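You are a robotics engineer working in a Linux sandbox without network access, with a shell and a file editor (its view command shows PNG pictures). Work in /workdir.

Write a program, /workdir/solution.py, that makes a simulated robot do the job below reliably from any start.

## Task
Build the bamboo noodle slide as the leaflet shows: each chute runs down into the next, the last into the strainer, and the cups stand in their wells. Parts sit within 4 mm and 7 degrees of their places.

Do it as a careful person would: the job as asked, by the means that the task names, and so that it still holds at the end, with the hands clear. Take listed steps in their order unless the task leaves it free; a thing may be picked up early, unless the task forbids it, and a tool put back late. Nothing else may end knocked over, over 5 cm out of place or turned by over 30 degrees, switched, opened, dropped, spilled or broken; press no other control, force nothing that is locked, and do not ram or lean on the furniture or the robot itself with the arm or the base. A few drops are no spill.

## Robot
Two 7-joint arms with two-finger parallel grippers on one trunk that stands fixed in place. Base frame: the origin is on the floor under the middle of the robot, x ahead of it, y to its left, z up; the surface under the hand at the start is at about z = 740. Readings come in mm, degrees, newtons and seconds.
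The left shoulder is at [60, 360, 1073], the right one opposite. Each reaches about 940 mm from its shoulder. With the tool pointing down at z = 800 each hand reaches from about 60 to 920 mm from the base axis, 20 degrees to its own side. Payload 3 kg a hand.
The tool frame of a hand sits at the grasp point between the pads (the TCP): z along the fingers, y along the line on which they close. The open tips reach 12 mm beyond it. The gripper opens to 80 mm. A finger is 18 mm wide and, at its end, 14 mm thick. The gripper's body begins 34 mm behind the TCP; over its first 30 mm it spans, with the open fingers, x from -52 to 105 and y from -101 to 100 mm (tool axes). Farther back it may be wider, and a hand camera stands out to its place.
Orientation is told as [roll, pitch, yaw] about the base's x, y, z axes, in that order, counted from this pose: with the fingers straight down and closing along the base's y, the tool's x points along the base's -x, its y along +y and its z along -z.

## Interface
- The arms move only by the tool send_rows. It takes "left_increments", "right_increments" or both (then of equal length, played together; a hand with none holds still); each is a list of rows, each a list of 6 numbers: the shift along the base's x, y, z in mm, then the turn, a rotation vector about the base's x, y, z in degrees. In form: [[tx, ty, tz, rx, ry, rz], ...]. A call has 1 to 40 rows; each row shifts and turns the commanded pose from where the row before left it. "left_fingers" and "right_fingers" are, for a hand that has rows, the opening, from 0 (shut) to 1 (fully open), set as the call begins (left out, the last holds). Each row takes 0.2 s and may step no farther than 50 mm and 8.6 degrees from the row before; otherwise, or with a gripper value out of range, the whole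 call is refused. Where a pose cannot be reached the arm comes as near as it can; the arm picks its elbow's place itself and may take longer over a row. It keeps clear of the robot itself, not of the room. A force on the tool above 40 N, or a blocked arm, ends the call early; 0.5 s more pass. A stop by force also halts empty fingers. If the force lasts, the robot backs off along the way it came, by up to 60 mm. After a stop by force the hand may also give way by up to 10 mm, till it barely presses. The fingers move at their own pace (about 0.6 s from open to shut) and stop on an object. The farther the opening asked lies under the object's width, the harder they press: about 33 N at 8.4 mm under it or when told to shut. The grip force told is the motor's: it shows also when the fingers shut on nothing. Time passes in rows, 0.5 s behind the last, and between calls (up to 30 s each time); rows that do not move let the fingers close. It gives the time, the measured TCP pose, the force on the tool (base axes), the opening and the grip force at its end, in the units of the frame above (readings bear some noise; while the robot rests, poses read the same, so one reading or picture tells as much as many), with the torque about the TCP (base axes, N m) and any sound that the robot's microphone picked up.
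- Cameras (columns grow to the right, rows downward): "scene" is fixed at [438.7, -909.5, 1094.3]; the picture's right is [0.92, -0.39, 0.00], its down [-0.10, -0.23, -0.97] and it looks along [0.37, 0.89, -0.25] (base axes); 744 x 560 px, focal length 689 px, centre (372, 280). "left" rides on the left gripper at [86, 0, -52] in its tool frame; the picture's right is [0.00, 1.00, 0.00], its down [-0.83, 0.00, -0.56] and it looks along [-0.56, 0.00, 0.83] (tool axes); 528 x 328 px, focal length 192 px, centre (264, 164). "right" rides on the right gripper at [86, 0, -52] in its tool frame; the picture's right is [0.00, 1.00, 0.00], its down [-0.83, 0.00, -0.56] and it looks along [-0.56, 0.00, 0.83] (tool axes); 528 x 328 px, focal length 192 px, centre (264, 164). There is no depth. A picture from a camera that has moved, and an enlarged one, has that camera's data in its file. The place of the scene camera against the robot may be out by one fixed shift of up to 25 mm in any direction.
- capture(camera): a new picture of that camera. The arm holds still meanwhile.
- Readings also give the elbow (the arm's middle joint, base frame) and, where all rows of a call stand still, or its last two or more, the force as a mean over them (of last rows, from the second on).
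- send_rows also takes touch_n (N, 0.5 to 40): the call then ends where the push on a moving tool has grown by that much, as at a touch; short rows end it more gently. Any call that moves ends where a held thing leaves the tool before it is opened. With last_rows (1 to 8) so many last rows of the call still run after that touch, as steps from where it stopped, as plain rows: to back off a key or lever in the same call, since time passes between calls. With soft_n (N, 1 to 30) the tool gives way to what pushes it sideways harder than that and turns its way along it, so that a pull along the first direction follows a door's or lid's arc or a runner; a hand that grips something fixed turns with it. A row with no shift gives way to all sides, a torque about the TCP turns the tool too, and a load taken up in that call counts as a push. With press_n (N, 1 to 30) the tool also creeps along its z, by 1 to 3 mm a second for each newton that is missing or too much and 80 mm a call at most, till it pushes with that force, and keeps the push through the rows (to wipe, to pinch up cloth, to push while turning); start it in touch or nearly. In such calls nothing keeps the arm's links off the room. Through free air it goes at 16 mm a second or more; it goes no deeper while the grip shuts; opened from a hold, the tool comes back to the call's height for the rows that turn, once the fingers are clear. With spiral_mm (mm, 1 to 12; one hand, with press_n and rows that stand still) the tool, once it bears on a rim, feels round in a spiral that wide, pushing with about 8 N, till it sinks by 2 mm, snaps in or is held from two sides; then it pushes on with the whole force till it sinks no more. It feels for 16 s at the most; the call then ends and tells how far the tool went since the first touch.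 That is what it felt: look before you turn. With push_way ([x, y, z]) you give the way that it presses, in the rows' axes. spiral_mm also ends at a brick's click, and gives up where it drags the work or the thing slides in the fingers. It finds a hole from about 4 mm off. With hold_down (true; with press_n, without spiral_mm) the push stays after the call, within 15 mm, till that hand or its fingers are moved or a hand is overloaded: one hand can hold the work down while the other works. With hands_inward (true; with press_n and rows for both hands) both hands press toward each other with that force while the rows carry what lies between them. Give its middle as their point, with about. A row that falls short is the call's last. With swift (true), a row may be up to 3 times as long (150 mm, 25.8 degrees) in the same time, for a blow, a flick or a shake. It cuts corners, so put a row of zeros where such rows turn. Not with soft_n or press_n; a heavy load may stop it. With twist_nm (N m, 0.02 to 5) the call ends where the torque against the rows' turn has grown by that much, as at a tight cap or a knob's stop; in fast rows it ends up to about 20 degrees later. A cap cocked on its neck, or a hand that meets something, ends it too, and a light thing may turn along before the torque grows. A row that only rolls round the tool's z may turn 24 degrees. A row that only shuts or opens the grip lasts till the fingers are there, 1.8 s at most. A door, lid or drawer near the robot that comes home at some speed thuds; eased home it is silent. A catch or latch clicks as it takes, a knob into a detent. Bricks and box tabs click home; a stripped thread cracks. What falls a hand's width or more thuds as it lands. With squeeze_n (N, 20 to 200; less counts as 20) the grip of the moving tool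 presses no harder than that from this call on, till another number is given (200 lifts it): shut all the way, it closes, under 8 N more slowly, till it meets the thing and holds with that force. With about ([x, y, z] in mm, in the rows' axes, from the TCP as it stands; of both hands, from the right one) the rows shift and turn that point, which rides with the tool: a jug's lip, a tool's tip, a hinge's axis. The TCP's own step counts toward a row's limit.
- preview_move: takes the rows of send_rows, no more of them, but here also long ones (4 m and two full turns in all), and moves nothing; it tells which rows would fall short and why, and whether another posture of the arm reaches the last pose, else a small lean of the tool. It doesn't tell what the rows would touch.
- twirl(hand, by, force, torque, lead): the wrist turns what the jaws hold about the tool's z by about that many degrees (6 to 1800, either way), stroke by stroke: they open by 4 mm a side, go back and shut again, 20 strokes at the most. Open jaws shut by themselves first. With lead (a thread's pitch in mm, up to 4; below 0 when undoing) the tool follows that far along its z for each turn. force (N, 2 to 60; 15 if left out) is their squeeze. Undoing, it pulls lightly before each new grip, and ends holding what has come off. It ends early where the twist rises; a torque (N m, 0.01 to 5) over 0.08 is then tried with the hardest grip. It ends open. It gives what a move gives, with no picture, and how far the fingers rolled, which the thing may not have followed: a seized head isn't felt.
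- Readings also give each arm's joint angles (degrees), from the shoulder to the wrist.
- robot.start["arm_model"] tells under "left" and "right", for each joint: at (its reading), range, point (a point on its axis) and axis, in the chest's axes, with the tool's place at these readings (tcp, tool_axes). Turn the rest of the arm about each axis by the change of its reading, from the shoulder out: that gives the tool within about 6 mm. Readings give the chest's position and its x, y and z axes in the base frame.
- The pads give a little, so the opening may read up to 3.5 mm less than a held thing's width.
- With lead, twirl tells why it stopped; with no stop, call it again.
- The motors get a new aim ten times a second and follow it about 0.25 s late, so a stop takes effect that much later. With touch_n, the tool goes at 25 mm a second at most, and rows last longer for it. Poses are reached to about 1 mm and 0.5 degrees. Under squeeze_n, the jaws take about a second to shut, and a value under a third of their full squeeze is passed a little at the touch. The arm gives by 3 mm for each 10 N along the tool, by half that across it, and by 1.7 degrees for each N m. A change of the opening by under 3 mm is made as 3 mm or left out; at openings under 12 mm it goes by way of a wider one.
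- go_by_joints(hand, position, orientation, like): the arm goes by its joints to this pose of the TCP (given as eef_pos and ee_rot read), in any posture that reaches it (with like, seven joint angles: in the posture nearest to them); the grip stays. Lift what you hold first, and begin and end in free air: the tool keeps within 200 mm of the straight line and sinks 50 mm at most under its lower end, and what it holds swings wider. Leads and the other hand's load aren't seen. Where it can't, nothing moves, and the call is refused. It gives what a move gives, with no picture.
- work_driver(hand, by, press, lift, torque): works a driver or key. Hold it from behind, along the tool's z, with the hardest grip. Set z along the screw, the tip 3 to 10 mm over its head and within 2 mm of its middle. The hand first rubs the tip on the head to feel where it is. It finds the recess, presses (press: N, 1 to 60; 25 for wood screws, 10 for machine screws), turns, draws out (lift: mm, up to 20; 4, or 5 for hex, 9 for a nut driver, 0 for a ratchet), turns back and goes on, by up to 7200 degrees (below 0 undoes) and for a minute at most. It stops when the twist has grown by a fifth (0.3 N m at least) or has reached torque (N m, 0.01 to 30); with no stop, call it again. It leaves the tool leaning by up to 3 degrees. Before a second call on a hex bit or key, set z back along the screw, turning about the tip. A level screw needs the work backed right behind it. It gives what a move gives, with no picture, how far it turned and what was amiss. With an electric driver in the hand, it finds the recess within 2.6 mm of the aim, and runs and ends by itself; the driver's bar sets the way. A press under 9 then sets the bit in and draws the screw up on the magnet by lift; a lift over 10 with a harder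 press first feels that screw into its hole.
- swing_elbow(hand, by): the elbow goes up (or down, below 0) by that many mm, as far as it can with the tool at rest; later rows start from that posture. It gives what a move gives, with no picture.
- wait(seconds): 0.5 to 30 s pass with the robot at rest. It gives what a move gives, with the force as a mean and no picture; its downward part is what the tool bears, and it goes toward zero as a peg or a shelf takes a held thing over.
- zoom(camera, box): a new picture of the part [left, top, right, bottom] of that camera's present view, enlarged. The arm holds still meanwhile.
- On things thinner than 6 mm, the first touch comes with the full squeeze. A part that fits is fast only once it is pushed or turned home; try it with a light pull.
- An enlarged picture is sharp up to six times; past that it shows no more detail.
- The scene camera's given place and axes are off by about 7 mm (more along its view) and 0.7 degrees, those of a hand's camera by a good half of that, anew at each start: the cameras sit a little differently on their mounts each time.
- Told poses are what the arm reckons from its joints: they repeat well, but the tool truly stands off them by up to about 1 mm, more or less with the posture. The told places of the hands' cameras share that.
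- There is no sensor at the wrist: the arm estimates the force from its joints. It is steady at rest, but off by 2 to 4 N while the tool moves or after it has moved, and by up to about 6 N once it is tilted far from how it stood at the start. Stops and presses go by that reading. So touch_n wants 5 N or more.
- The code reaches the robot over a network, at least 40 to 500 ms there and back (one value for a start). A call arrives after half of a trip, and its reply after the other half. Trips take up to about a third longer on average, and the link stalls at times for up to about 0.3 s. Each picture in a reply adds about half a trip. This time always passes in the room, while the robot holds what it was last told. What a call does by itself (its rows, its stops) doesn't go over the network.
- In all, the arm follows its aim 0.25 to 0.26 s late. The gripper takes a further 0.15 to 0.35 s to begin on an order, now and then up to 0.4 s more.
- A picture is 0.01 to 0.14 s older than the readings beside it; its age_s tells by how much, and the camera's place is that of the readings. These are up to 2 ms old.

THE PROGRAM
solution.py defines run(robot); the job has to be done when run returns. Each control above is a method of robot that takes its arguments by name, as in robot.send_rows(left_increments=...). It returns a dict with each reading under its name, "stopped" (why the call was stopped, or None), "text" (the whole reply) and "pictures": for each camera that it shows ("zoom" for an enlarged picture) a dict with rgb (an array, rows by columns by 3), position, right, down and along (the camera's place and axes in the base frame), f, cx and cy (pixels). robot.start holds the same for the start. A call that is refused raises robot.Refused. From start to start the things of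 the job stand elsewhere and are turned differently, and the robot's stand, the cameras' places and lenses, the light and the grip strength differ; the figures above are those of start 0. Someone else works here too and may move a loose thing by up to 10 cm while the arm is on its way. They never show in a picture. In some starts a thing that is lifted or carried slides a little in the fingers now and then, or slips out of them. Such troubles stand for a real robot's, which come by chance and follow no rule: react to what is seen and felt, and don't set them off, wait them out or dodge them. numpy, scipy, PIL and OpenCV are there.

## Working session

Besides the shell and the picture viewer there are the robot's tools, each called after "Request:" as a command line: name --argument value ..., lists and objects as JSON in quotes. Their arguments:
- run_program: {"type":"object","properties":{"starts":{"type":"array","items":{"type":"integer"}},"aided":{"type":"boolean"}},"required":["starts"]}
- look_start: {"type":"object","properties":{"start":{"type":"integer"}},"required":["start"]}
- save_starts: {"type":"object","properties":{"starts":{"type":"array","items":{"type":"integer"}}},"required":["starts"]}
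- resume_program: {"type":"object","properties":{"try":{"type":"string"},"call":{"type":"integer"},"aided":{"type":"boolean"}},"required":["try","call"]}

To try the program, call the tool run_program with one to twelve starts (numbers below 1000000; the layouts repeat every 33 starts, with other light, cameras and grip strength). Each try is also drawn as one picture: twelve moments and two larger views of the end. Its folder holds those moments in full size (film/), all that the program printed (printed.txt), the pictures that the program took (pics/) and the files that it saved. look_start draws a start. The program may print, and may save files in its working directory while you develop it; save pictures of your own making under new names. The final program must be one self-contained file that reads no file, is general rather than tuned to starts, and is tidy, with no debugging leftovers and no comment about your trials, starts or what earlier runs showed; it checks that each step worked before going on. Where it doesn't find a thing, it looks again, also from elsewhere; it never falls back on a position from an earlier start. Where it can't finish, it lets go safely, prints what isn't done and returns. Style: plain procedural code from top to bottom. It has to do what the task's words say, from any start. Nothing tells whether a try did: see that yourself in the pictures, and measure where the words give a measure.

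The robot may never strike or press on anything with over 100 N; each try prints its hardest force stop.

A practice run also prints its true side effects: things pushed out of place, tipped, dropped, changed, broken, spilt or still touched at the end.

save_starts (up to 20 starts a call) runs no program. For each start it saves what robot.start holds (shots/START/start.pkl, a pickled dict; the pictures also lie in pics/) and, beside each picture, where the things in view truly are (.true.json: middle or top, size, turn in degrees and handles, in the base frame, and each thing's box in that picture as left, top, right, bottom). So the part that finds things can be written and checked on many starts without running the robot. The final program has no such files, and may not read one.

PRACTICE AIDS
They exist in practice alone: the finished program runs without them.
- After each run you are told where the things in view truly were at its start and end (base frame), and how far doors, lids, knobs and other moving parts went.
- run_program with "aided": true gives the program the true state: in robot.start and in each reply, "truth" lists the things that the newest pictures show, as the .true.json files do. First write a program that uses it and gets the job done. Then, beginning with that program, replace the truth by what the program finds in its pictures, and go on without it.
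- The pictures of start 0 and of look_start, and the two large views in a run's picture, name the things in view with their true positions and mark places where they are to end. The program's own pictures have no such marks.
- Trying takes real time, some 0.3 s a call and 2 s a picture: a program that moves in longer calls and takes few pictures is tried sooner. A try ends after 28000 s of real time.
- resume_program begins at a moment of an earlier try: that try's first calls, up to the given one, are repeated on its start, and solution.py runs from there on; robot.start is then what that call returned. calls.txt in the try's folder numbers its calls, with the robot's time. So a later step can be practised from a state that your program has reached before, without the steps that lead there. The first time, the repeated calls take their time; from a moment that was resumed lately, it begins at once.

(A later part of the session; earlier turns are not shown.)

```bash
cd /workdir; cat src/0_head.py src/a_geom.py src/b_models.py
```

```text
"""Builds the bamboo noodle slide with two arms and their hand cameras.

The parts are found by fitting their edges to the pictures. Each one is taken with a grip that is
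planned against reach and collisions, measured again in the fingers above its place, lowered by
touch and checked. Lengths are in mm, angles in degrees, poses are 4 x 4 matrices in the base frame.
"""
import cv2
import numpy as np
from scipy.spatial import ConvexHull
from scipy.spatial.transform import Rotation

ANY, BRIGHT, DARK, GREEN, RED, BLUE, WARM = range(7)
TINTS = np.array([[0, 0, 0], [0.33, 0.33, 0.33], [-0.33, -0.33, -0.33], [-0.3, 1, -0.7],
                  [1, -0.5, -0.5], [-0.7, -0.3, 1], [1, 0, -1]], np.float32)


# ---------------------------------------------------------------- poses and shapes

def turn(vector):
    """Rotation matrix of a rotation vector in degrees."""
    return Rotation.from_rotvec(np.radians(np.asarray(vector, float))).as_matrix()


def turn_of(matrix):
    return np.degrees(Rotation.from_matrix(matrix[:3, :3]).as_rotvec())


def frame(place=(0, 0, 0), axes=None):
    pose = np.eye(4)
    pose[:3, 3] = place
    if axes is not None:
        pose[:3, :3] = axes
    return pose


def upright(x, y, z, yaw=0.0):
    return frame((x, y, z), turn((0, 0, yaw)))


def inverse(pose):
    return frame(-pose[:3, :3].T @ pose[:3, 3], pose[:3, :3].T)


def carry(pose, points):
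    return np.asarray(points, float) @ pose[:3, :3].T + pose[:3, 3]


def shifted(pose, shift):
    return frame(pose[:3, 3] + shift, pose[:3, :3])


def nudged(pose, step):
    """The pose shifted by step[:3] and turned about its own origin by step[3:]."""
    return frame(pose[:3, 3] + step[:3], turn(step[3:]) @ pose[:3, :3])


def difference(pose, origin):
    return np.r_[pose[:3, 3] - origin[:3, 3], turn_of(pose[:3, :3] @ origin[:3, :3].T)]


def yaw_of(pose):
    return np.degrees(np.arctan2(pose[1, 0], pose[0, 0]))


def lean_of(pose):
    return np.degrees(np.arccos(np.clip(pose[2, 2], -1, 1)))


def unit(vectors):
    vectors = np.asarray(vectors, float)
    return vectors / np.maximum(np.linalg.norm(vectors, axis=-1, keepdims=True), 1e-9)


def ring(radius, z, count=24, first=0.0, last=360.0):
    angles = np.radians(np.linspace(first, last, count, endpoint=last - first < 360))
    return np.c_[radius * np.cos(angles), radius * np.sin(angles), np.full(count, float(z))]


def rectangle(half_x, half_y, z):
    return np.array([[half_x, half_y, z], [-half_x, half_y, z], [-half_x, -half_y, z], [half_x, -half_y, z]], float)


def block(xs, ys, zs):
    return np.array([[x, y, z] for x in xs for y in ys for z in zs], float)


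def solid(*corners):
    """A convex body, kept as its corners and its bounding planes."""
    corners = np.vstack(corners)
    hull = ConvexHull(corners)
    planes = hull.equations[np.unique(hull.equations.round(3), axis=0, return_index=True)[1]]
    corners = corners[hull.vertices]
    middle = (corners.min(0) + corners.max(0)) / 2
    return dict(corners=corners, planes=planes, middle=middle, radius=np.linalg.norm(corners - middle, axis=1).max())


def line(a, b, count, tint=ANY, toward=(0, 0, 0), margin=0.08):
    """Edge samples: rows of point, direction, a way into the face beside it, and that face's tint."""
    a, b = np.asarray(a, float), np.asarray(b, float)
    share = np.linspace(margin, 1 - margin, count)[:, None]
    return np.c_[a + share * (b - a), np.tile(np.r_[unit(b - a), toward, tint], (count, 1))]


def outline(corners, count, tint=ANY, margin=0.2):
    return np.vstack([line(a, b, count, tint, unit(corners.mean(0) - (a + b) / 2), margin)
                      for a, b in zip(corners, np.roll(corners, -1, 0))])


def circle(radius, z, count, tint=ANY, outward=0.0, upward=0.0, first=0.0, last=360.0):
    points = ring(radius, z, count, first, last)
    along = unit(np.cross((0, 0, 1), points))
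    return np.c_[points, along, outward * np.cross(along, (0, 0, 1)) + (0, 0, upward), np.full(count, tint)]


def placed(pose, edges):
    axes = pose[:3, :3].T
    return np.c_[carry(pose, edges[:, :3]), edges[:, 3:6] @ axes, edges[:, 6:9] @ axes, edges[:, 9]]


def barrel(r0, z0, r1, z1, count, tint=ANY, pose=None, half=False):
    """A round wall, whose outline depends on where it is seen from."""
    return dict(r0=r0, z0=z0, r1=r1, z1=z1, count=count, tint=tint, half=half,
                pose=np.eye(4) if pose is None else pose)


def barrel_edges(wall, eye):
    eye = carry(inverse(wall["pose"]), eye)
    radius = wall["r0"] + (wall["r1"] - wall["r0"]) * (eye[2] - wall["z0"]) / (wall["z1"] - wall["z0"])
    ratio = radius / max(np.hypot(eye[0], eye[1]), 1e-6)
    edges, seen = [], []
    for side in (1, -1):
        angle = np.arctan2(eye[1], eye[0]) + side * np.arccos(np.clip(ratio, -1, 1))
        c, s = np.cos(angle), np.sin(angle)
        edges.append(line((wall["r0"] * c, wall["r0"] * s, wall["z0"]), (wall["r1"] * c, wall["r1"] * s, wall["z1"]),
                          wall["count"], wall["tint"], (-c, -s, 0)))
        seen += [abs(ratio) < 0.95 and not (wall["half"] and c < 0.12)] * wall["count"]
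    return placed(wall["pose"], np.vstack(edges)), np.array(seen)


# ---------------------------------------------------------------- the kit

PEG = 16.0
POSTS = {"post %d" % (k + 1): 58.0 + 43.0 * k for k in range(5)}
BOARD_TOP = 22.0
WELL_FLOOR = 14.0
PEG_PLACES = [(99.0, -56.4), (144.0, 15.6), (67.0, 63.7), (-53.0, 63.7), (-153.0, 63.7)]
TUB_WELL = (4.0, -42.3)
CUP_WELLS = [(-83.0, -60.3), (-118.0, -0.3), (-152.0, -60.3)]
TROUGH = frame((0, 0, 41.4), turn((0, 97, 0)))
PIPE = frame((0, 0, 36.2), turn((0, 100.4, 0)))


def shell(r0, z0, r1, z1, first=0.0, last=360.0):
    """Points about 6 mm apart on a round wall."""
    steps = int(np.hypot(r1 - r0, z1 - z0) / 6) + 2
    return np.vstack([ring(r, z, int(r * np.radians(last - first) / 6) + 3, first, last)
                      for r, z in zip(np.linspace(r0, r1, steps), np.linspace(z0, z1, steps))])


def drum(r0, z0, r1, z1):
    return np.vstack([ring(r0, z0, 20), ring(r1, z1, 20)])


def spots(points, tint):
    return np.c_[points, np.full(len(points), tint)]


def peg_shape(z):
    foot, shoulder, top = rectangle(7.5, 7.5, z), rectangle(7.5, 7.5, z + 13), rectangle(5.5, 5.5, z + PEG)
    edges = [outline(foot, 3), outline(shoulder, 3), outline(top, 3, BRIGHT)]
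    edges += [line(a, b, 3, margin=0.2) for a, b in zip(foot, shoulder)]
    return np.vstack(edges), np.vstack([foot, shoulder, top])


def resting(skin, middle, down):
    """The pose of a part that rests at the origin with this direction of its own pointing down."""
    axes = turn((0, 180, 0))
    if down[:2] != (0, 0):
        axes = turn(unit(np.cross(down, (0, 0, -1))) * np.degrees(np.arccos(-unit(down)[2])))
    return frame(np.r_[-(axes @ middle)[:2], -(skin @ axes[2]).min()], axes)


def model(edges, walls, bodies, skin, colours, symmetry, flanks=None, downs=()):
    """What is known of a part: its edges, round walls, convex bodies, surface points, coloured spots when
    it stands and when it has fallen, the turn that leaves it the same, and the ways it can lie."""
    edges, skin = np.vstack(edges), np.vstack(skin)
    middle = (skin.min(0) + skin.max(0)) / 2
    tinted = edges[edges[:, 9] != ANY]
    marks = [np.c_[tinted, np.zeros(len(tinted))][::max(1, len(tinted) // 40)]]
    for wall, side in ((wall, side) for wall in walls for side in (1, -1) if wall["tint"] != ANY):
        axis = line((0, 0, wall["z0"]), (0, 0, wall["z1"]), wall["count"] // 2, wall["tint"])
        marks.append(np.c_[placed(wall["pose"], axis), side * np.linspace(wall["r0"], wall["r1"], len(axis))])
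    return dict(edges=edges, walls=walls, solids=[solid(body) for body in bodies], skin=skin, marks=np.vstack(marks),
                spots=np.vstack(colours), flanks=np.vstack(flanks or colours), symmetry=symmetry, middle=middle,
                radius=np.linalg.norm(skin - middle, axis=1).max(), rests=[resting(skin, middle, d) for d in downs])


def board_model():
    top, bottom = rectangle(190, 98.5, BOARD_TOP), rectangle(190, 98.5, 0)
    peg_edges, peg_body = peg_shape(BOARD_TOP)
    pegs = [frame((u, v, 0)) for u, v in PEG_PLACES]
    edges = [outline(top, 24, WARM, 0.03), placed(frame((*TUB_WELL, 0)), circle(47.2, BOARD_TOP, 48, BRIGHT, 1))]
    edges += [placed(frame((u, v, 0)), circle(23.5, BOARD_TOP, 24, BRIGHT, 1)) for u, v in CUP_WELLS]
    edges += [placed(peg, peg_edges) for peg in pegs]
    peg_bodies = [carry(peg, peg_body) for peg in pegs]
    return model(edges, [], [np.vstack([top, bottom])] + peg_bodies,
                 [outline(top, 40, margin=0)[:, :3], bottom] + peg_bodies,
                 [spots(block((-165, -80, 0, 80, 165), (-75, 30, 80), [BOARD_TOP]), WARM)], 360)


def post_model(height):
    z = height - PEG
    peg_edges, peg_body = peg_shape(z)
    return model([peg_edges, circle(16.8, 0, 32, GREEN, 0, 1), circle(15.4, z, 32, BRIGHT, -1)],
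                 [barrel(16.8, 0, 16.8, z, 16, GREEN)], [drum(16.8, 0, 16.8, z), peg_body],
                 [shell(17, 0, 17, z), peg_body],
                 [spots(block([0], [0], np.linspace(4, max(z - 40, 6), 5)), GREEN),
                  spots(block([0], [0], (z, z + 8, z + 14)), BRIGHT)], 90,
                 [spots(block([0], [0], np.linspace(4, z - 5, 7)), GREEN), spots(block([0], [0], (z + 7, z + 12)), BRIGHT)],
                 [(1, 0, 0)])


def cup_model():
    return model([circle(27, 47.4, 40, BRIGHT, -1), circle(24.35, 47.4, 40, BRIGHT, 1), circle(21, 0, 24),
                  circle(22.5, 11.7, 24, BLUE, 0, 1), circle(25.7, 36.9, 24, BLUE, 0, -1)],
                 [barrel(21, 0, 22.5, 11.7, 2), barrel(22.5, 11.7, 25.7, 36.9, 6, BLUE), barrel(25.7, 36.9, 27, 47.4, 2)],
                 [drum(21, 0, 27, 47.4)], [shell(21, 0, 27, 47.8)],
                 [spots(ring(25.7, 47.4, 8), BRIGHT), spots(ring(33, 47.4, 6), DARK)], 0,
                 [spots(ring(22, 24, 8), BLUE), spots(ring(22, 44, 4), BRIGHT)], [(1, 0, -0.126), (0, 0, 1)])


def tub_model():
    return model([circle(49.2, 43.9, 48, BRIGHT, -1), circle(45.5, 43.9, 48, BRIGHT, 1), circle(45.1, 0, 40, WARM, 0, 1)],
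                 [barrel(45.1, 0, 49.2, 43.9, 8, WARM)], [drum(45.1, 0, 49.2, 43.9)], [shell(45.1, 0, 49.2, 43.9)],
                 [spots(ring(47.3, 43.9, 10), BRIGHT), spots(ring(56, 43.9, 6), DARK)], 0)


def strainer_model():
    return model([circle(49.5, 34.7, 48, RED, -1), circle(38.9, 34.7, 48, BRIGHT, 1), circle(33.5, 0, 32, RED, 0, 1)],
                 [barrel(33.5, 0, 39.9, 32.7, 8, RED), barrel(8, 39, 8, 48, 4)],
                 [drum(33.5, 0, 39.9, 32.7), drum(49.5, 32.7, 49.5, 34.7), drum(8, 38, 8, 50)],
                 [shell(33.5, 0, 39.9, 32.7), shell(40, 34.7, 49.5, 34.7), shell(8, 38, 8, 50)],
                 [spots(ring(44, 34.7, 10), RED)], 0)


def chute_model():
    outer, inner, back, front, wall = 22.1, 18.2, -69.75, 70.4, 4.1
    edges = [line((0, -outer, back), (0, outer, back), 8, BRIGHT, (0, 0, 1)),
             line((0, -inner, back + wall), (0, inner, back + wall), 8, BRIGHT, (0, 0, -1)),
             circle(outer, back, 12, WARM, -1, 0, -80, 80), circle(outer, front, 12, ANY, 0, 0, -80, 80),
             circle(inner, front, 12, BRIGHT, 0, -1, -80, 80)]
    for side in (1, -1):
        edges += [line((0, side * outer, back), (0, side * outer, front), 16, BRIGHT, (0, -side, 0), 0.04),
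                  line((0, side * inner, back + wall), (0, side * inner, front), 16, BRIGHT, (0, side, 0), 0.04)]
    trough = np.vstack([ring(outer, back, 11, -90, 90), ring(outer, front, 11, -90, 90)])
    return model([placed(TROUGH, np.vstack(edges)), circle(16.8, 0, 24, GREEN, 0, 1)],
                 [barrel(outer, back, outer, front, 14, GREEN, TROUGH, True), barrel(16.8, 0, 16.8, 20, 5, GREEN)],
                 [carry(TROUGH, trough), drum(16.8, 0, 16.8, 22)],
                 [carry(TROUGH, shell(outer, back, outer, front, -90, 90)), shell(16.8, 0, 16.8, 20),
                  carry(TROUGH, block([0], (-12, 0, 12), [back]))],
                 [spots(carry(TROUGH, block([0], (-17, 17), (-60, -20, 20, 60))), BRIGHT),
                  spots(carry(TROUGH, block([0], (-29, 29), (-50, 0, 50))), DARK)], 360,
                 [spots(carry(TROUGH, block([16], [0], np.linspace(-62, 62, 6))), GREEN),
                  spots(block((-9, 9), [0], (4, 12)), GREEN)],
                 [(-0.015, 1, -0.126), (-0.015, -1, -0.126), (0.122, 0, 0.993)])


def spout_model():
    return model([circle(26, 66.2, 40, BRIGHT, -1), circle(22.3, 66.2, 40, BRIGHT, 1), circle(26, 21.7, 32, GREEN, 0, 1),
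                  circle(16.8, 0, 24, GREEN, 0, 1), placed(PIPE, circle(6.2, 54, 12, BRIGHT, 0, -1))]
                 + [placed(PIPE, line((0, y, 30), (0, y, 54), 8, BRIGHT, (0, -y, 0))) for y in (-6.2, 6.2)],
                 [barrel(26, 21.7, 26, 66.2, 8, GREEN), barrel(16.8, 0, 16.8, 21.7, 4, GREEN),
                  barrel(6.2, 28, 6.2, 54, 8, BRIGHT, PIPE)],
                 [drum(26, 21.7, 26, 66.2), drum(16.8, 0, 16.8, 21.7), carry(PIPE, drum(5.8, 20, 5.8, 54))],
                 [shell(26, 21.7, 26, 66.2), shell(16.8, 0, 16.8, 21.7), carry(PIPE, shell(6.2, 26, 6.2, 54))],
                 [spots(ring(24.2, 66.2, 6), BRIGHT), spots(carry(PIPE, block([0], [0], (40, 48))), BRIGHT),
                  spots(block([0], [0], (5, 20)), GREEN)], 360,
                 [spots(np.vstack([ring(18, 28, 4), ring(18, 52, 4), [(0, 0, 5)]]), GREEN),
                  spots(carry(PIPE, block([0], [0], (40, 48))), BRIGHT)],
                 [(0.37, 0.93, 0), (0.37, -0.93, 0), (-1, 0, 0), (0, 0, 1)])


def leaflet_model():
    card = frame(axes=turn((0, 30, 0)))
    corners = carry(card, [(0, 210, 0), (0, 210, 297), (0, -210, 297), (0, -210, 0)])
    return model([outline(corners, 16, BRIGHT, 0.04)], [], [np.vstack([corners, block([170], (-200, 200), [0])])],
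                 [carry(card, block([0], np.linspace(-210, 210, 22), np.linspace(0, 297, 16)))],
                 [spots(carry(card, block([0], (-200, 0, 100, 200), (8, 110, 200))), BRIGHT),
                  spots(carry(card, block([0], (-190, -100), (20, 80))), WARM),
                  spots(block([-14], (-180, -60, 60, 180), [0]), DARK)], 360)


MODELS = dict(board=board_model(), leaflet=leaflet_model(), cup=cup_model(), tub=tub_model(), strainer=strainer_model(),
              chute=chute_model(), spout=spout_model(), **{name: post_model(POSTS[name]) for name in POSTS})


# ---------------------------------------------------------------- the hand

HANDS = ("left", "right")
SIDE = dict(left=1, right=-1)
DOWN = np.diag([-1.0, 1.0, -1.0])
PALM = solid(block((-20, 20), (-97, 97), [-34]), block((-24, 24), (-101, 101), [-44]),
             block((-32, 32), (-103, 103), (-100, -150)))
HAND = [PALM, solid(block((-53, -20), (-20, 20), (-44, -86))),
        solid(block((68, 106), (-17, 17), (-42, -82)), block([28], (-8, 8), (-85, -108))),
        solid(ring(50, -105, 10), ring(52, -295, 10))]
FINGERS = {}


def fingers_at(opening):
    """The two fingers in the tool frame, each as a tip and a shank."""
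    half = round(opening) / 2
    if half not in FINGERS:
        tip = block((-9, 9), (half, half + 14), (-7, 12))
        shank = np.vstack([block((-9, 9), (half + 7, half + 15), [2]),
                           block((-10.5, 10.5), (half + 10, half + 27), (-22, -34))])
        FINGERS[half] = [solid(body * (1, side, 1)) for body in (tip, shank) for side in (1, -1)]
    return FINGERS[half]


def grip_family(spot, pitch, width, opening, cost, headings=range(0, 360, 15), flips=(0,), short=0):
    """One way to hold a part, at each heading round its axis: the tool's pose in the part's frame."""
    hand = [frame(axes=turn((0, pitch, 0)) @ turn((0, 0, flip)) @ DOWN) @ frame((0, 0, -short)) for flip in flips]
    cost += min(abs(pitch) / 40, 1.3) ** 2
    return [[dict(tool=upright(0, 0, 0, heading) @ spot @ tool, heading=heading, width=width, opening=opening, cost=cost)
             for heading in headings] for tool in hand]


def all_grips():
    """Grips from above for parts that stand, then grips from the side and from below for fallen ones."""
    grips = {kind: [] for kind in MODELS}
    for pitch in (0, 12, -12, 24, -24, 34, -34, 44, -44, 52, -52):
        short = 4 * (abs(pitch) > 40)
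        for kind, height in POSTS.items():
            low_camera = max(0, -pitch - 12) / 40
            grips[kind] += grip_family(frame((0, 0, height - PEG - 12 - short / 2)), pitch, 33.4, 45, low_camera, short=short)
        grips["spout"] += grip_family(frame((0, 0, 54 - short / 2)), pitch, 51.8, 64, 0, short=short)
        grips["cup"] += grip_family(frame((0, 0, 38 - 1.5 * short)), pitch, 51.8 - short / 2, 64, short / 4, short=short)
        grips["chute"] += grip_family(frame((0, 67.3, 48.7), turn((7, 0, 0))), pitch, 4.1, 16, 3.5, [90], (0, 180))
        if abs(pitch) < 50:
            for roll in (0, 11, -11):
                across = frame((0, 0, 36.5), turn((roll, 0, 0)))
                grips["chute"] += grip_family(across, pitch, 43.2, 56, abs(roll) / 10, [0], (0, 180))
            for side, roll in ((1, 20), (-1, 20), (1, 28), (-1, 28)):
                wall = TROUGH @ frame(axes=turn((0, -90, 0)) @ turn((-side * roll, 0, 0))) @ frame((0, side * 20.15, 7))
                grips["chute"] += grip_family(wall, pitch - 7, 4.6, 16, 1.5, [0], (0, 180))
        if abs(pitch) < 40:
            wall = frame((0, 46.4, 34), turn((-5.4, 0, 0)))
            grips["tub"] += grip_family(wall, pitch, 4.2, 18, 0, np.arange(0, 360, 22.5), (0, 180))
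            grips["strainer"] += grip_family(frame((0, 0, 44)), pitch, 15, 28, 0)
    for pitch in (sign * angle for angle in (66, 90, 112, 128, 138) for sign in (1, -1)):
        for kind, height in POSTS.items():
            for z in {min(20, height / 3), (height - PEG) / 2, max(height - 40, height / 3)}:
                grips[kind] += grip_family(frame((0, 0, z)), pitch, 33.4, 45, abs(z / height - 0.45), (0, 180), short=3)
        grips["cup"] += grip_family(frame((0, 0, 20)), pitch, 47.5, 62, 0, range(0, 360, 30), short=3)
        grips["spout"] += grip_family(frame((0, 0, 8)), pitch, 33.4, 45, 0, short=2)
        grips["chute"] += grip_family(frame((0, 0, 4)), pitch, 33.4, 45, 0, [90], (0, 180), short=3)
    return grips


GRIPS = all_grips()
```

```bash
cd /workdir; cat src/c_vision.py
```

```text
# ---------------------------------------------------------------- pictures

def view_of(picture, mount, shake, blinds):
    """A picture with what is needed to read it. Pictures from one standpoint share their shake."""
    left, _, right = np.linalg.svd(np.c_[picture["right"], picture["down"], picture["along"]])
    image = cv2.GaussianBlur(np.asarray(picture["rgb"], np.float32), (0, 0), 0.8)
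    return dict(told=frame(picture["position"], left @ right), mount=mount, shake=shake, f=picture["f"],
                centre=np.array([picture["cx"] - 0.5, picture["cy"] - 0.5]), size=np.array(image.shape[1::-1]),
                logs=np.log(image + 12), blinds=blinds)


def lens_of(view):
    """The true pose of the camera: the told one, with its mount's error and this standpoint's own."""
    return nudged(view["told"] @ frame(view["mount"][:3], turn(view["mount"][3:])), view["shake"])


def project(view, points):
    seen = carry(inverse(lens_of(view)), points)
    depth = np.maximum(seen[..., 2:], 1e-3)
    pixels = seen[..., :2] / depth * view["f"] + view["centre"]
    inside = (depth[..., 0] > 15) & (pixels > 3).all(-1) & (pixels < view["size"] - 4).all(-1)
    return pixels, depth[..., 0], inside


def hidden(points, eye, bodies, margin=-0.25):
    """Which points lie behind one of the convex bodies, seen from the eye."""
    covered = np.zeros(len(points), bool)
    rays = points - eye
    lengths = np.linalg.norm(rays, axis=1)
    for pose, body in bodies:
        middle = carry(pose, body["middle"]) - eye
        along = np.clip(rays @ middle / lengths ** 2, 0, 1)
        near = ~covered & (np.linalg.norm(rays * along[:, None] - middle, axis=1) < body["radius"] + margin + 1)
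        if near.any():
            normals = body["planes"][:, :3] @ pose[:3, :3].T
            offsets = body["planes"][:, 3] - normals @ pose[:3, 3] - margin
            at_point, at_eye = points[near] @ normals.T + offsets, normals @ eye + offsets
            crossing = at_point / np.where(at_point == at_eye, 1e-9, at_point - at_eye)
            enters = np.where(at_point > 0, np.where(at_eye > 0, 2, crossing), 0).max(1)
            leaves = np.where((at_eye > 0) & (at_point <= 0), crossing, 1).min(1)
            covered[near] = enters < leaves
    return covered


def bodies_of(things):
    return [(thing["pose"], body) for thing in things for body in MODELS[thing["kind"]]["solids"]]


def visible_edges(thing, view, others):
    """The thing's edge samples that this view should show, in the thing's own frame."""
    shape, pose, eye = MODELS[thing["kind"]], thing["pose"], lens_of(view)[:3, 3]
    edges = shape["edges"].copy()
    if lean_of(pose) > 20:
        edges[hidden(carry(pose, edges[:, :3] + 2 * edges[:, 6:9]), eye, bodies_of([thing])), 9] = ANY
    walls = [barrel_edges(wall, carry(inverse(pose), eye)) for wall in shape["walls"]]
    edges = np.vstack([edges] + [samples[seen] for samples, seen in walls])
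    edges = edges[project(view, carry(pose, edges[:, :3]))[2]]
    if len(edges):
        edges = edges[~hidden(carry(pose, edges[:, :3]), eye, bodies_of([thing]))]
    if len(edges):
        points = carry(pose, edges[:, :3])
        around = bodies_of([other for other in others if other is not thing])
        edges = edges[~(hidden(points, eye, around) | hidden(points, eye, view["blinds"], 1.5))]
    return edges


def measure_edges(view, edges, span):
    """For edge samples in the base frame: how far off the picture's edge is (pixels), its contrast,
    and the pixels that a sample moves across itself for each mm along the base's axes."""
    lens = lens_of(view)
    pixels, depth, _ = project(view, edges[:, :3])
    sheet = np.cross(edges[:, :3] - lens[:3, 3], edges[:, 3:6])
    sheet *= np.where((sheet * edges[:, 6:9]).sum(1) < 0, -1, 1)[:, None]
    normal = sheet @ lens[:3, :2]
    length = np.maximum(np.linalg.norm(normal, axis=1, keepdims=True), 1e-6)
    normal, gain = normal / length, sheet / length * (view["f"] / depth)[:, None]
    reach = int(np.clip(span * view["f"] / np.median(depth), 3, 40))
    steps = np.arange(-reach - 1, reach + 2)
    profile = 0
    for aside in (-1.3, 0, 1.3):
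        path = (pixels + aside * normal[:, ::-1] * (1, -1))[:, None] + steps[None, :, None] * normal[:, None]
        profile = profile + cv2.remap(view["logs"], path.astype(np.float32), None, cv2.INTER_LINEAR,
                                      borderMode=cv2.BORDER_REPLICATE) / 3
    light = np.exp(profile)
    slope = np.linalg.norm(light[:, 2:] - light[:, :-2], axis=2)
    change = profile[:, 2:] - profile[:, :-2]
    fitting = (change * TINTS[edges[:, 9].astype(int)][:, None]).sum(2) >= 0
    peak = np.zeros(slope.shape, bool)
    peak[:, 1:-1] = (slope[:, 1:-1] >= slope[:, 2:]) & (slope[:, 1:-1] >= slope[:, :-2])
    contrast = np.linalg.norm(change, axis=2) * (peak & fitting)
    merit = np.sqrt(np.minimum(contrast, 0.5)) * np.exp(-2.0 * (steps[1:-1] / reach) ** 2)
    best, rows = merit.argmax(1).clip(1, 2 * reach - 1), np.arange(len(edges))
    before, top, after = slope[rows, best - 1], slope[rows, best], slope[rows, best + 1]
    between = np.clip(0.5 * (before - after) / np.minimum(before - 2 * top + after, -1e-6), -0.5, 0.5)
    return steps[1:-1][best] + between, contrast[rows, best], gain


def adjust(groups, views, others, spans, shake=None, mount=None):
    """Fits poses to the pictures' edges, searching the given spans (mm) in turn. Each group is a list of
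    things that move as one, a frame to move them in, and how far they may be off in it (6 values).
    The cameras' shakes and mounts are fitted too if their leeway is given."""
    shakes = list({id(view["shake"]): view["shake"] for view in views}.values()) if shake is not None else []
    mounts = list({id(view["mount"]): view["mount"] for view in views}.values()) if mount is not None else []
    slot = {id(values): 6 * (len(groups) + k) for k, values in enumerate(shakes + mounts)}
    leeway = np.concatenate([group[2] for group in groups] + [shake] * len(shakes) + [mount] * len(mounts))
    moved = np.concatenate([np.zeros(6 * len(groups))] + shakes + mounts)
    around = list({id(thing): thing for thing in others + [t for group in groups for t in group[0]]}.values())
    for count, span in enumerate(spans):
        if count % 3 == 0:
            shown = [(k, thing, view, visible_edges(thing, view, around))
                     for k, group in enumerate(groups) for thing in group[0] for view in views]
        weights, pull = np.diag(1 / leeway ** 2), -moved / leeway ** 2
        for k, thing, view, edges in shown:
            if len(edges) < 6:
                continue
            edges, lens = placed(thing["pose"], edges), lens_of(view)
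            miss, contrast, gain = measure_edges(view, edges, span)
            rates = np.zeros((len(edges), len(moved)))
            rates[:, 6 * k:][:, :6] = leverage(edges[:, :3], gain, groups[k][1])
            if shakes:
                rates[:, slot[id(view["shake"])]:][:, :6] = -leverage(edges[:, :3], gain, frame(lens[:3, 3]))
            if mounts:
                rates[:, slot[id(view["mount"])]:][:, :6] = -leverage(edges[:, :3], gain, lens)
            scale = np.maximum(0.7, 0.4 * span * np.linalg.norm(gain, axis=1))
            trust = np.clip(contrast / 0.12 - 0.25, 0, 1) / ((1 + (miss / scale) ** 2) * np.maximum(scale, 1.2)) ** 2
            weights += rates.T @ (rates * trust[:, None])
            pull += rates.T @ (trust * miss)
        step = np.linalg.solve(weights, pull)
        moved += step
        for k, (things, pivot, _) in enumerate(groups):
            motion = pivot @ nudged(np.eye(4), step[6 * k:][:6]) @ inverse(pivot)
            for thing in things:
                thing["pose"] = motion @ thing["pose"]
        for values in shakes + mounts:
            values += step[slot[id(values)]:][:6]


def leverage(points, gain, pivot):
    """Pixels that edge samples move for each mm along, and each degree about, the pivot's axes."""
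    return np.c_[gain @ pivot[:3, :3], np.radians(np.cross(points - pivot[:3, 3], gain)) @ pivot[:3, :3]]


def support(thing, views, others, within=0.7, plain=False):
    """The share of the thing's visible, tinted edges that the pictures bear out, and their number."""
    hits = count = 0
    for view in views:
        edges = visible_edges(thing, view, others)
        edges = edges[(edges[:, 9] != ANY) | plain]
        if len(edges) >= 6:
            miss, contrast, gain = measure_edges(view, placed(thing["pose"], edges), 2 * within)
            hits += ((np.abs(miss) < np.maximum(1.0, within * np.linalg.norm(gain, axis=1))) & (contrast > 0.06)).sum()
            count += len(edges)
    return hits / max(count, 1), count


# ---------------------------------------------------------------- searching

def clues_of(view, table):
    """Maps of each tint against the table's colour, and of its edges in eight directions."""
    if "clues" not in view:
        pixels, _, inside = project(view, block(range(580, 1000, 20), range(-440, 460, 20), [table]))
        columns, rows = pixels[inside].round().astype(int).T
        plain = view["logs"][rows, columns] if inside.sum() > 30 else view["logs"].reshape(-1, 3)
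        tinted = (view["logs"] - np.median(plain, axis=0)) @ TINTS[1:].T
        colours = np.clip(tinted / np.float32([0.35, 0.35, 0.45, 0.6, 0.4, 0.35]), 0, 1)
        colours[..., DARK - 1] = 1 - colours[..., BRIGHT - 1]
        across, down = (cv2.Sobel(tinted, cv2.CV_32F, *order, scale=0.25) for order in ((1, 0), (0, 1)))
        slope, heading = np.hypot(across, down), np.arctan2(down, across)
        strength = np.clip(slope / np.float32([0.22, 0.22, 0.2, 0.25, 0.2, 0.12]), 0, 1)
        edges = [(255 * strength * np.clip(4 * np.cos(heading - k * np.pi / 4) - 2.7, 0, 1)).astype(np.uint8)
                 for k in range(8)]
        free = np.ones(view["size"][::-1], np.uint8)
        for pose, body in view["blinds"][:4]:
            corners = project(view, carry(pose, body["corners"]))[0].astype(np.int32)
            cv2.fillConvexPoly(free, cv2.convexHull(corners), 0)
        view["clues"] = dict(colours=cv2.dilate((255 * colours).astype(np.uint8), np.ones((3, 3))),
                             free=cv2.erode(free, np.ones((5, 5))), edges={0: np.stack(edges)})
    return view["clues"]


def widened(clues, reach):
    """The edge maps spread by so many pixels to all sides, and the stride at which they are kept."""
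    stride = (reach + 3) // 2
    if reach not in clues["edges"]:
        kernel, first = np.ones((2 * reach + 1, 2 * reach + 1)), (stride - 1) // 2
        layers = [cv2.dilate(layer, kernel)[first::stride, first::stride] for layer in clues["edges"][0]]
        clues["edges"][reach] = np.pad(np.stack(layers), ((0, 0), (0, 1), (0, 1), (0, 0)))
    return clues["edges"][reach], stride


def look_up(view, clues, points):
    """Rows and columns of points in the camera's frame, and which of them are in plain sight."""
    depth = np.maximum(points[..., 2], 1)
    columns = (points[..., 0] / depth * view["f"] + view["centre"][0] + 0.5).astype(np.int32)
    rows = (points[..., 1] / depth * view["f"] + view["centre"][1] + 0.5).astype(np.int32)
    seen = (depth > 15) & (columns >= 0) & (rows >= 0) & (columns < view["size"][0]) & (rows < view["size"][1])
    rows, columns = rows * seen, columns * seen
    return rows, columns, seen & (clues["free"][rows, columns] > 0)


def likeness(kind, poses, views, table, slack=0.0):
    """For many poses at once, how well the colours fit, or with a slack (mm) how well the edges do."""
    if len(poses) > 3000:
        return np.concatenate([likeness(kind, part, views, table, slack) for part in np.array_split(poses, 2)])
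    marks = MODELS[kind]["marks" if slack else "spots" if poses[0, 2, 2] > 0.8 else "flanks"].astype(np.float32)
    tints = marks[:, 9 if slack else 3].astype(int) - 1
    total, count = np.zeros(len(poses)), np.zeros(len(poses))
    for view in views:
        clues = clues_of(view, table)
        local = (inverse(lens_of(view)) @ poses).astype(np.float32)
        axes = local[:, :3, :3].transpose(0, 2, 1)
        points = marks[:, :3] @ axes + local[:, None, :3, 3]
        if slack:
            sheet = np.cross(points, marks[:, 3:6] @ axes)
            sheet /= np.linalg.norm(sheet, axis=2, keepdims=True) + 1e-6
            points += sheet * marks[:, 10:]
            sheet *= np.sign((sheet * (marks[:, 6:9] @ axes)).sum(2, keepdims=True) - marks[:, 10:])
        rows, columns, seen = look_up(view, clues, points)
        if not seen.any():
            continue
        if slack:
            maps, stride = widened(clues, int(min(slack * view["f"] / np.median(points[..., 2][seen]) + 0.3, 12)))
            heading = np.round(np.arctan2(sheet[..., 1], sheet[..., 0]) * 4 / np.pi).astype(int) % 8
            values = maps[heading, rows // stride, columns // stride, tints]
        else:
            values = clues["colours"][rows, columns, tints]
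        total += (values * seen).sum(1) / 255
        count += seen.sum(1)
    return total / (count + 0.4 * len(marks))


def polish(kind, pose, pivot, leeway, views, table, slacks, tries=200):
    """Random search round a pose, moved in the pivot's frame, narrowing as it goes."""
    chance = np.random.default_rng(0)
    for k, slack in enumerate(slacks):
        steps = chance.normal(size=(tries, 6)) * leeway * 0.6 ** k
        steps[0] = 0
        motions = np.tile(np.eye(4), (tries, 1, 1))
        motions[:, :3, :3], motions[:, :3, 3] = Rotation.from_rotvec(np.radians(steps[:, 3:])).as_matrix(), steps[:, :3]
        poses = pivot @ motions @ inverse(pivot) @ pose
        scores = likeness(kind, poses, views, table, slack) + 0.3 * likeness(kind, poses, views, table)
        pose = poses[scores.argmax()]
    return pose, scores.max()


def candidates(kind, rest, places, views, table, most):
    """The likeliest poses for a thing that rests in the given way on one of the places."""
    shape, large, fallen = MODELS[kind], MODELS[kind]["radius"] > 150, lean_of(rest) > 20
    round_ = shape["symmetry"] <= 90 and abs(rest[2, 2]) > 0.99
    yaws = [0] if round_ else range(-60, 61, 6) if kind == "leaflet" else range(0, 360, 6 if large else 12)
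    poses = []
    for yaw in yaws:
        turned = np.tile(upright(0, 0, 0, yaw) @ rest, (len(places), 1, 1))
        turned[:, :3, 3] += places
        scores = likeness(kind, turned, views, table)
        order = np.argsort(-scores)[:3000 if round_ or kind == "leaflet" else 600]
        poses.append(turned[order[(scores[order] > 0.35) | large]])
    poses = np.concatenate(poses)
    if not len(poses):
        return []
    slack = 10.0 if large else 3.6
    scores = likeness(kind, poses, views, table, slack) + 0.3 * likeness(kind, poses, views, table)
    middles = poses[:, :3, :3] @ shape["middle"] + poses[:, :3, 3]
    leeway = np.array([slack, slack, 4 * fallen, 6 * fallen, 6 * fallen, 0 if round_ else 3 if large else 6])
    found = []
    while len(found) < most and scores.max() > 0.3:
        best = scores.argmax()
        found.append(polish(kind, poses[best], frame(middles[best]), leeway, views, table,
                            (slack, 0.7 * slack, 1.5, 1), 600 if fallen else 200))
        same_way = (poses[:, :3, :3] * poses[best, :3, :3]).sum((1, 2)) > 2
        scores[(np.linalg.norm(middles - middles[best], axis=1) < 7 * slack) & same_way] = 0
    return sorted(found, key=lambda entry: -entry[1])
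```

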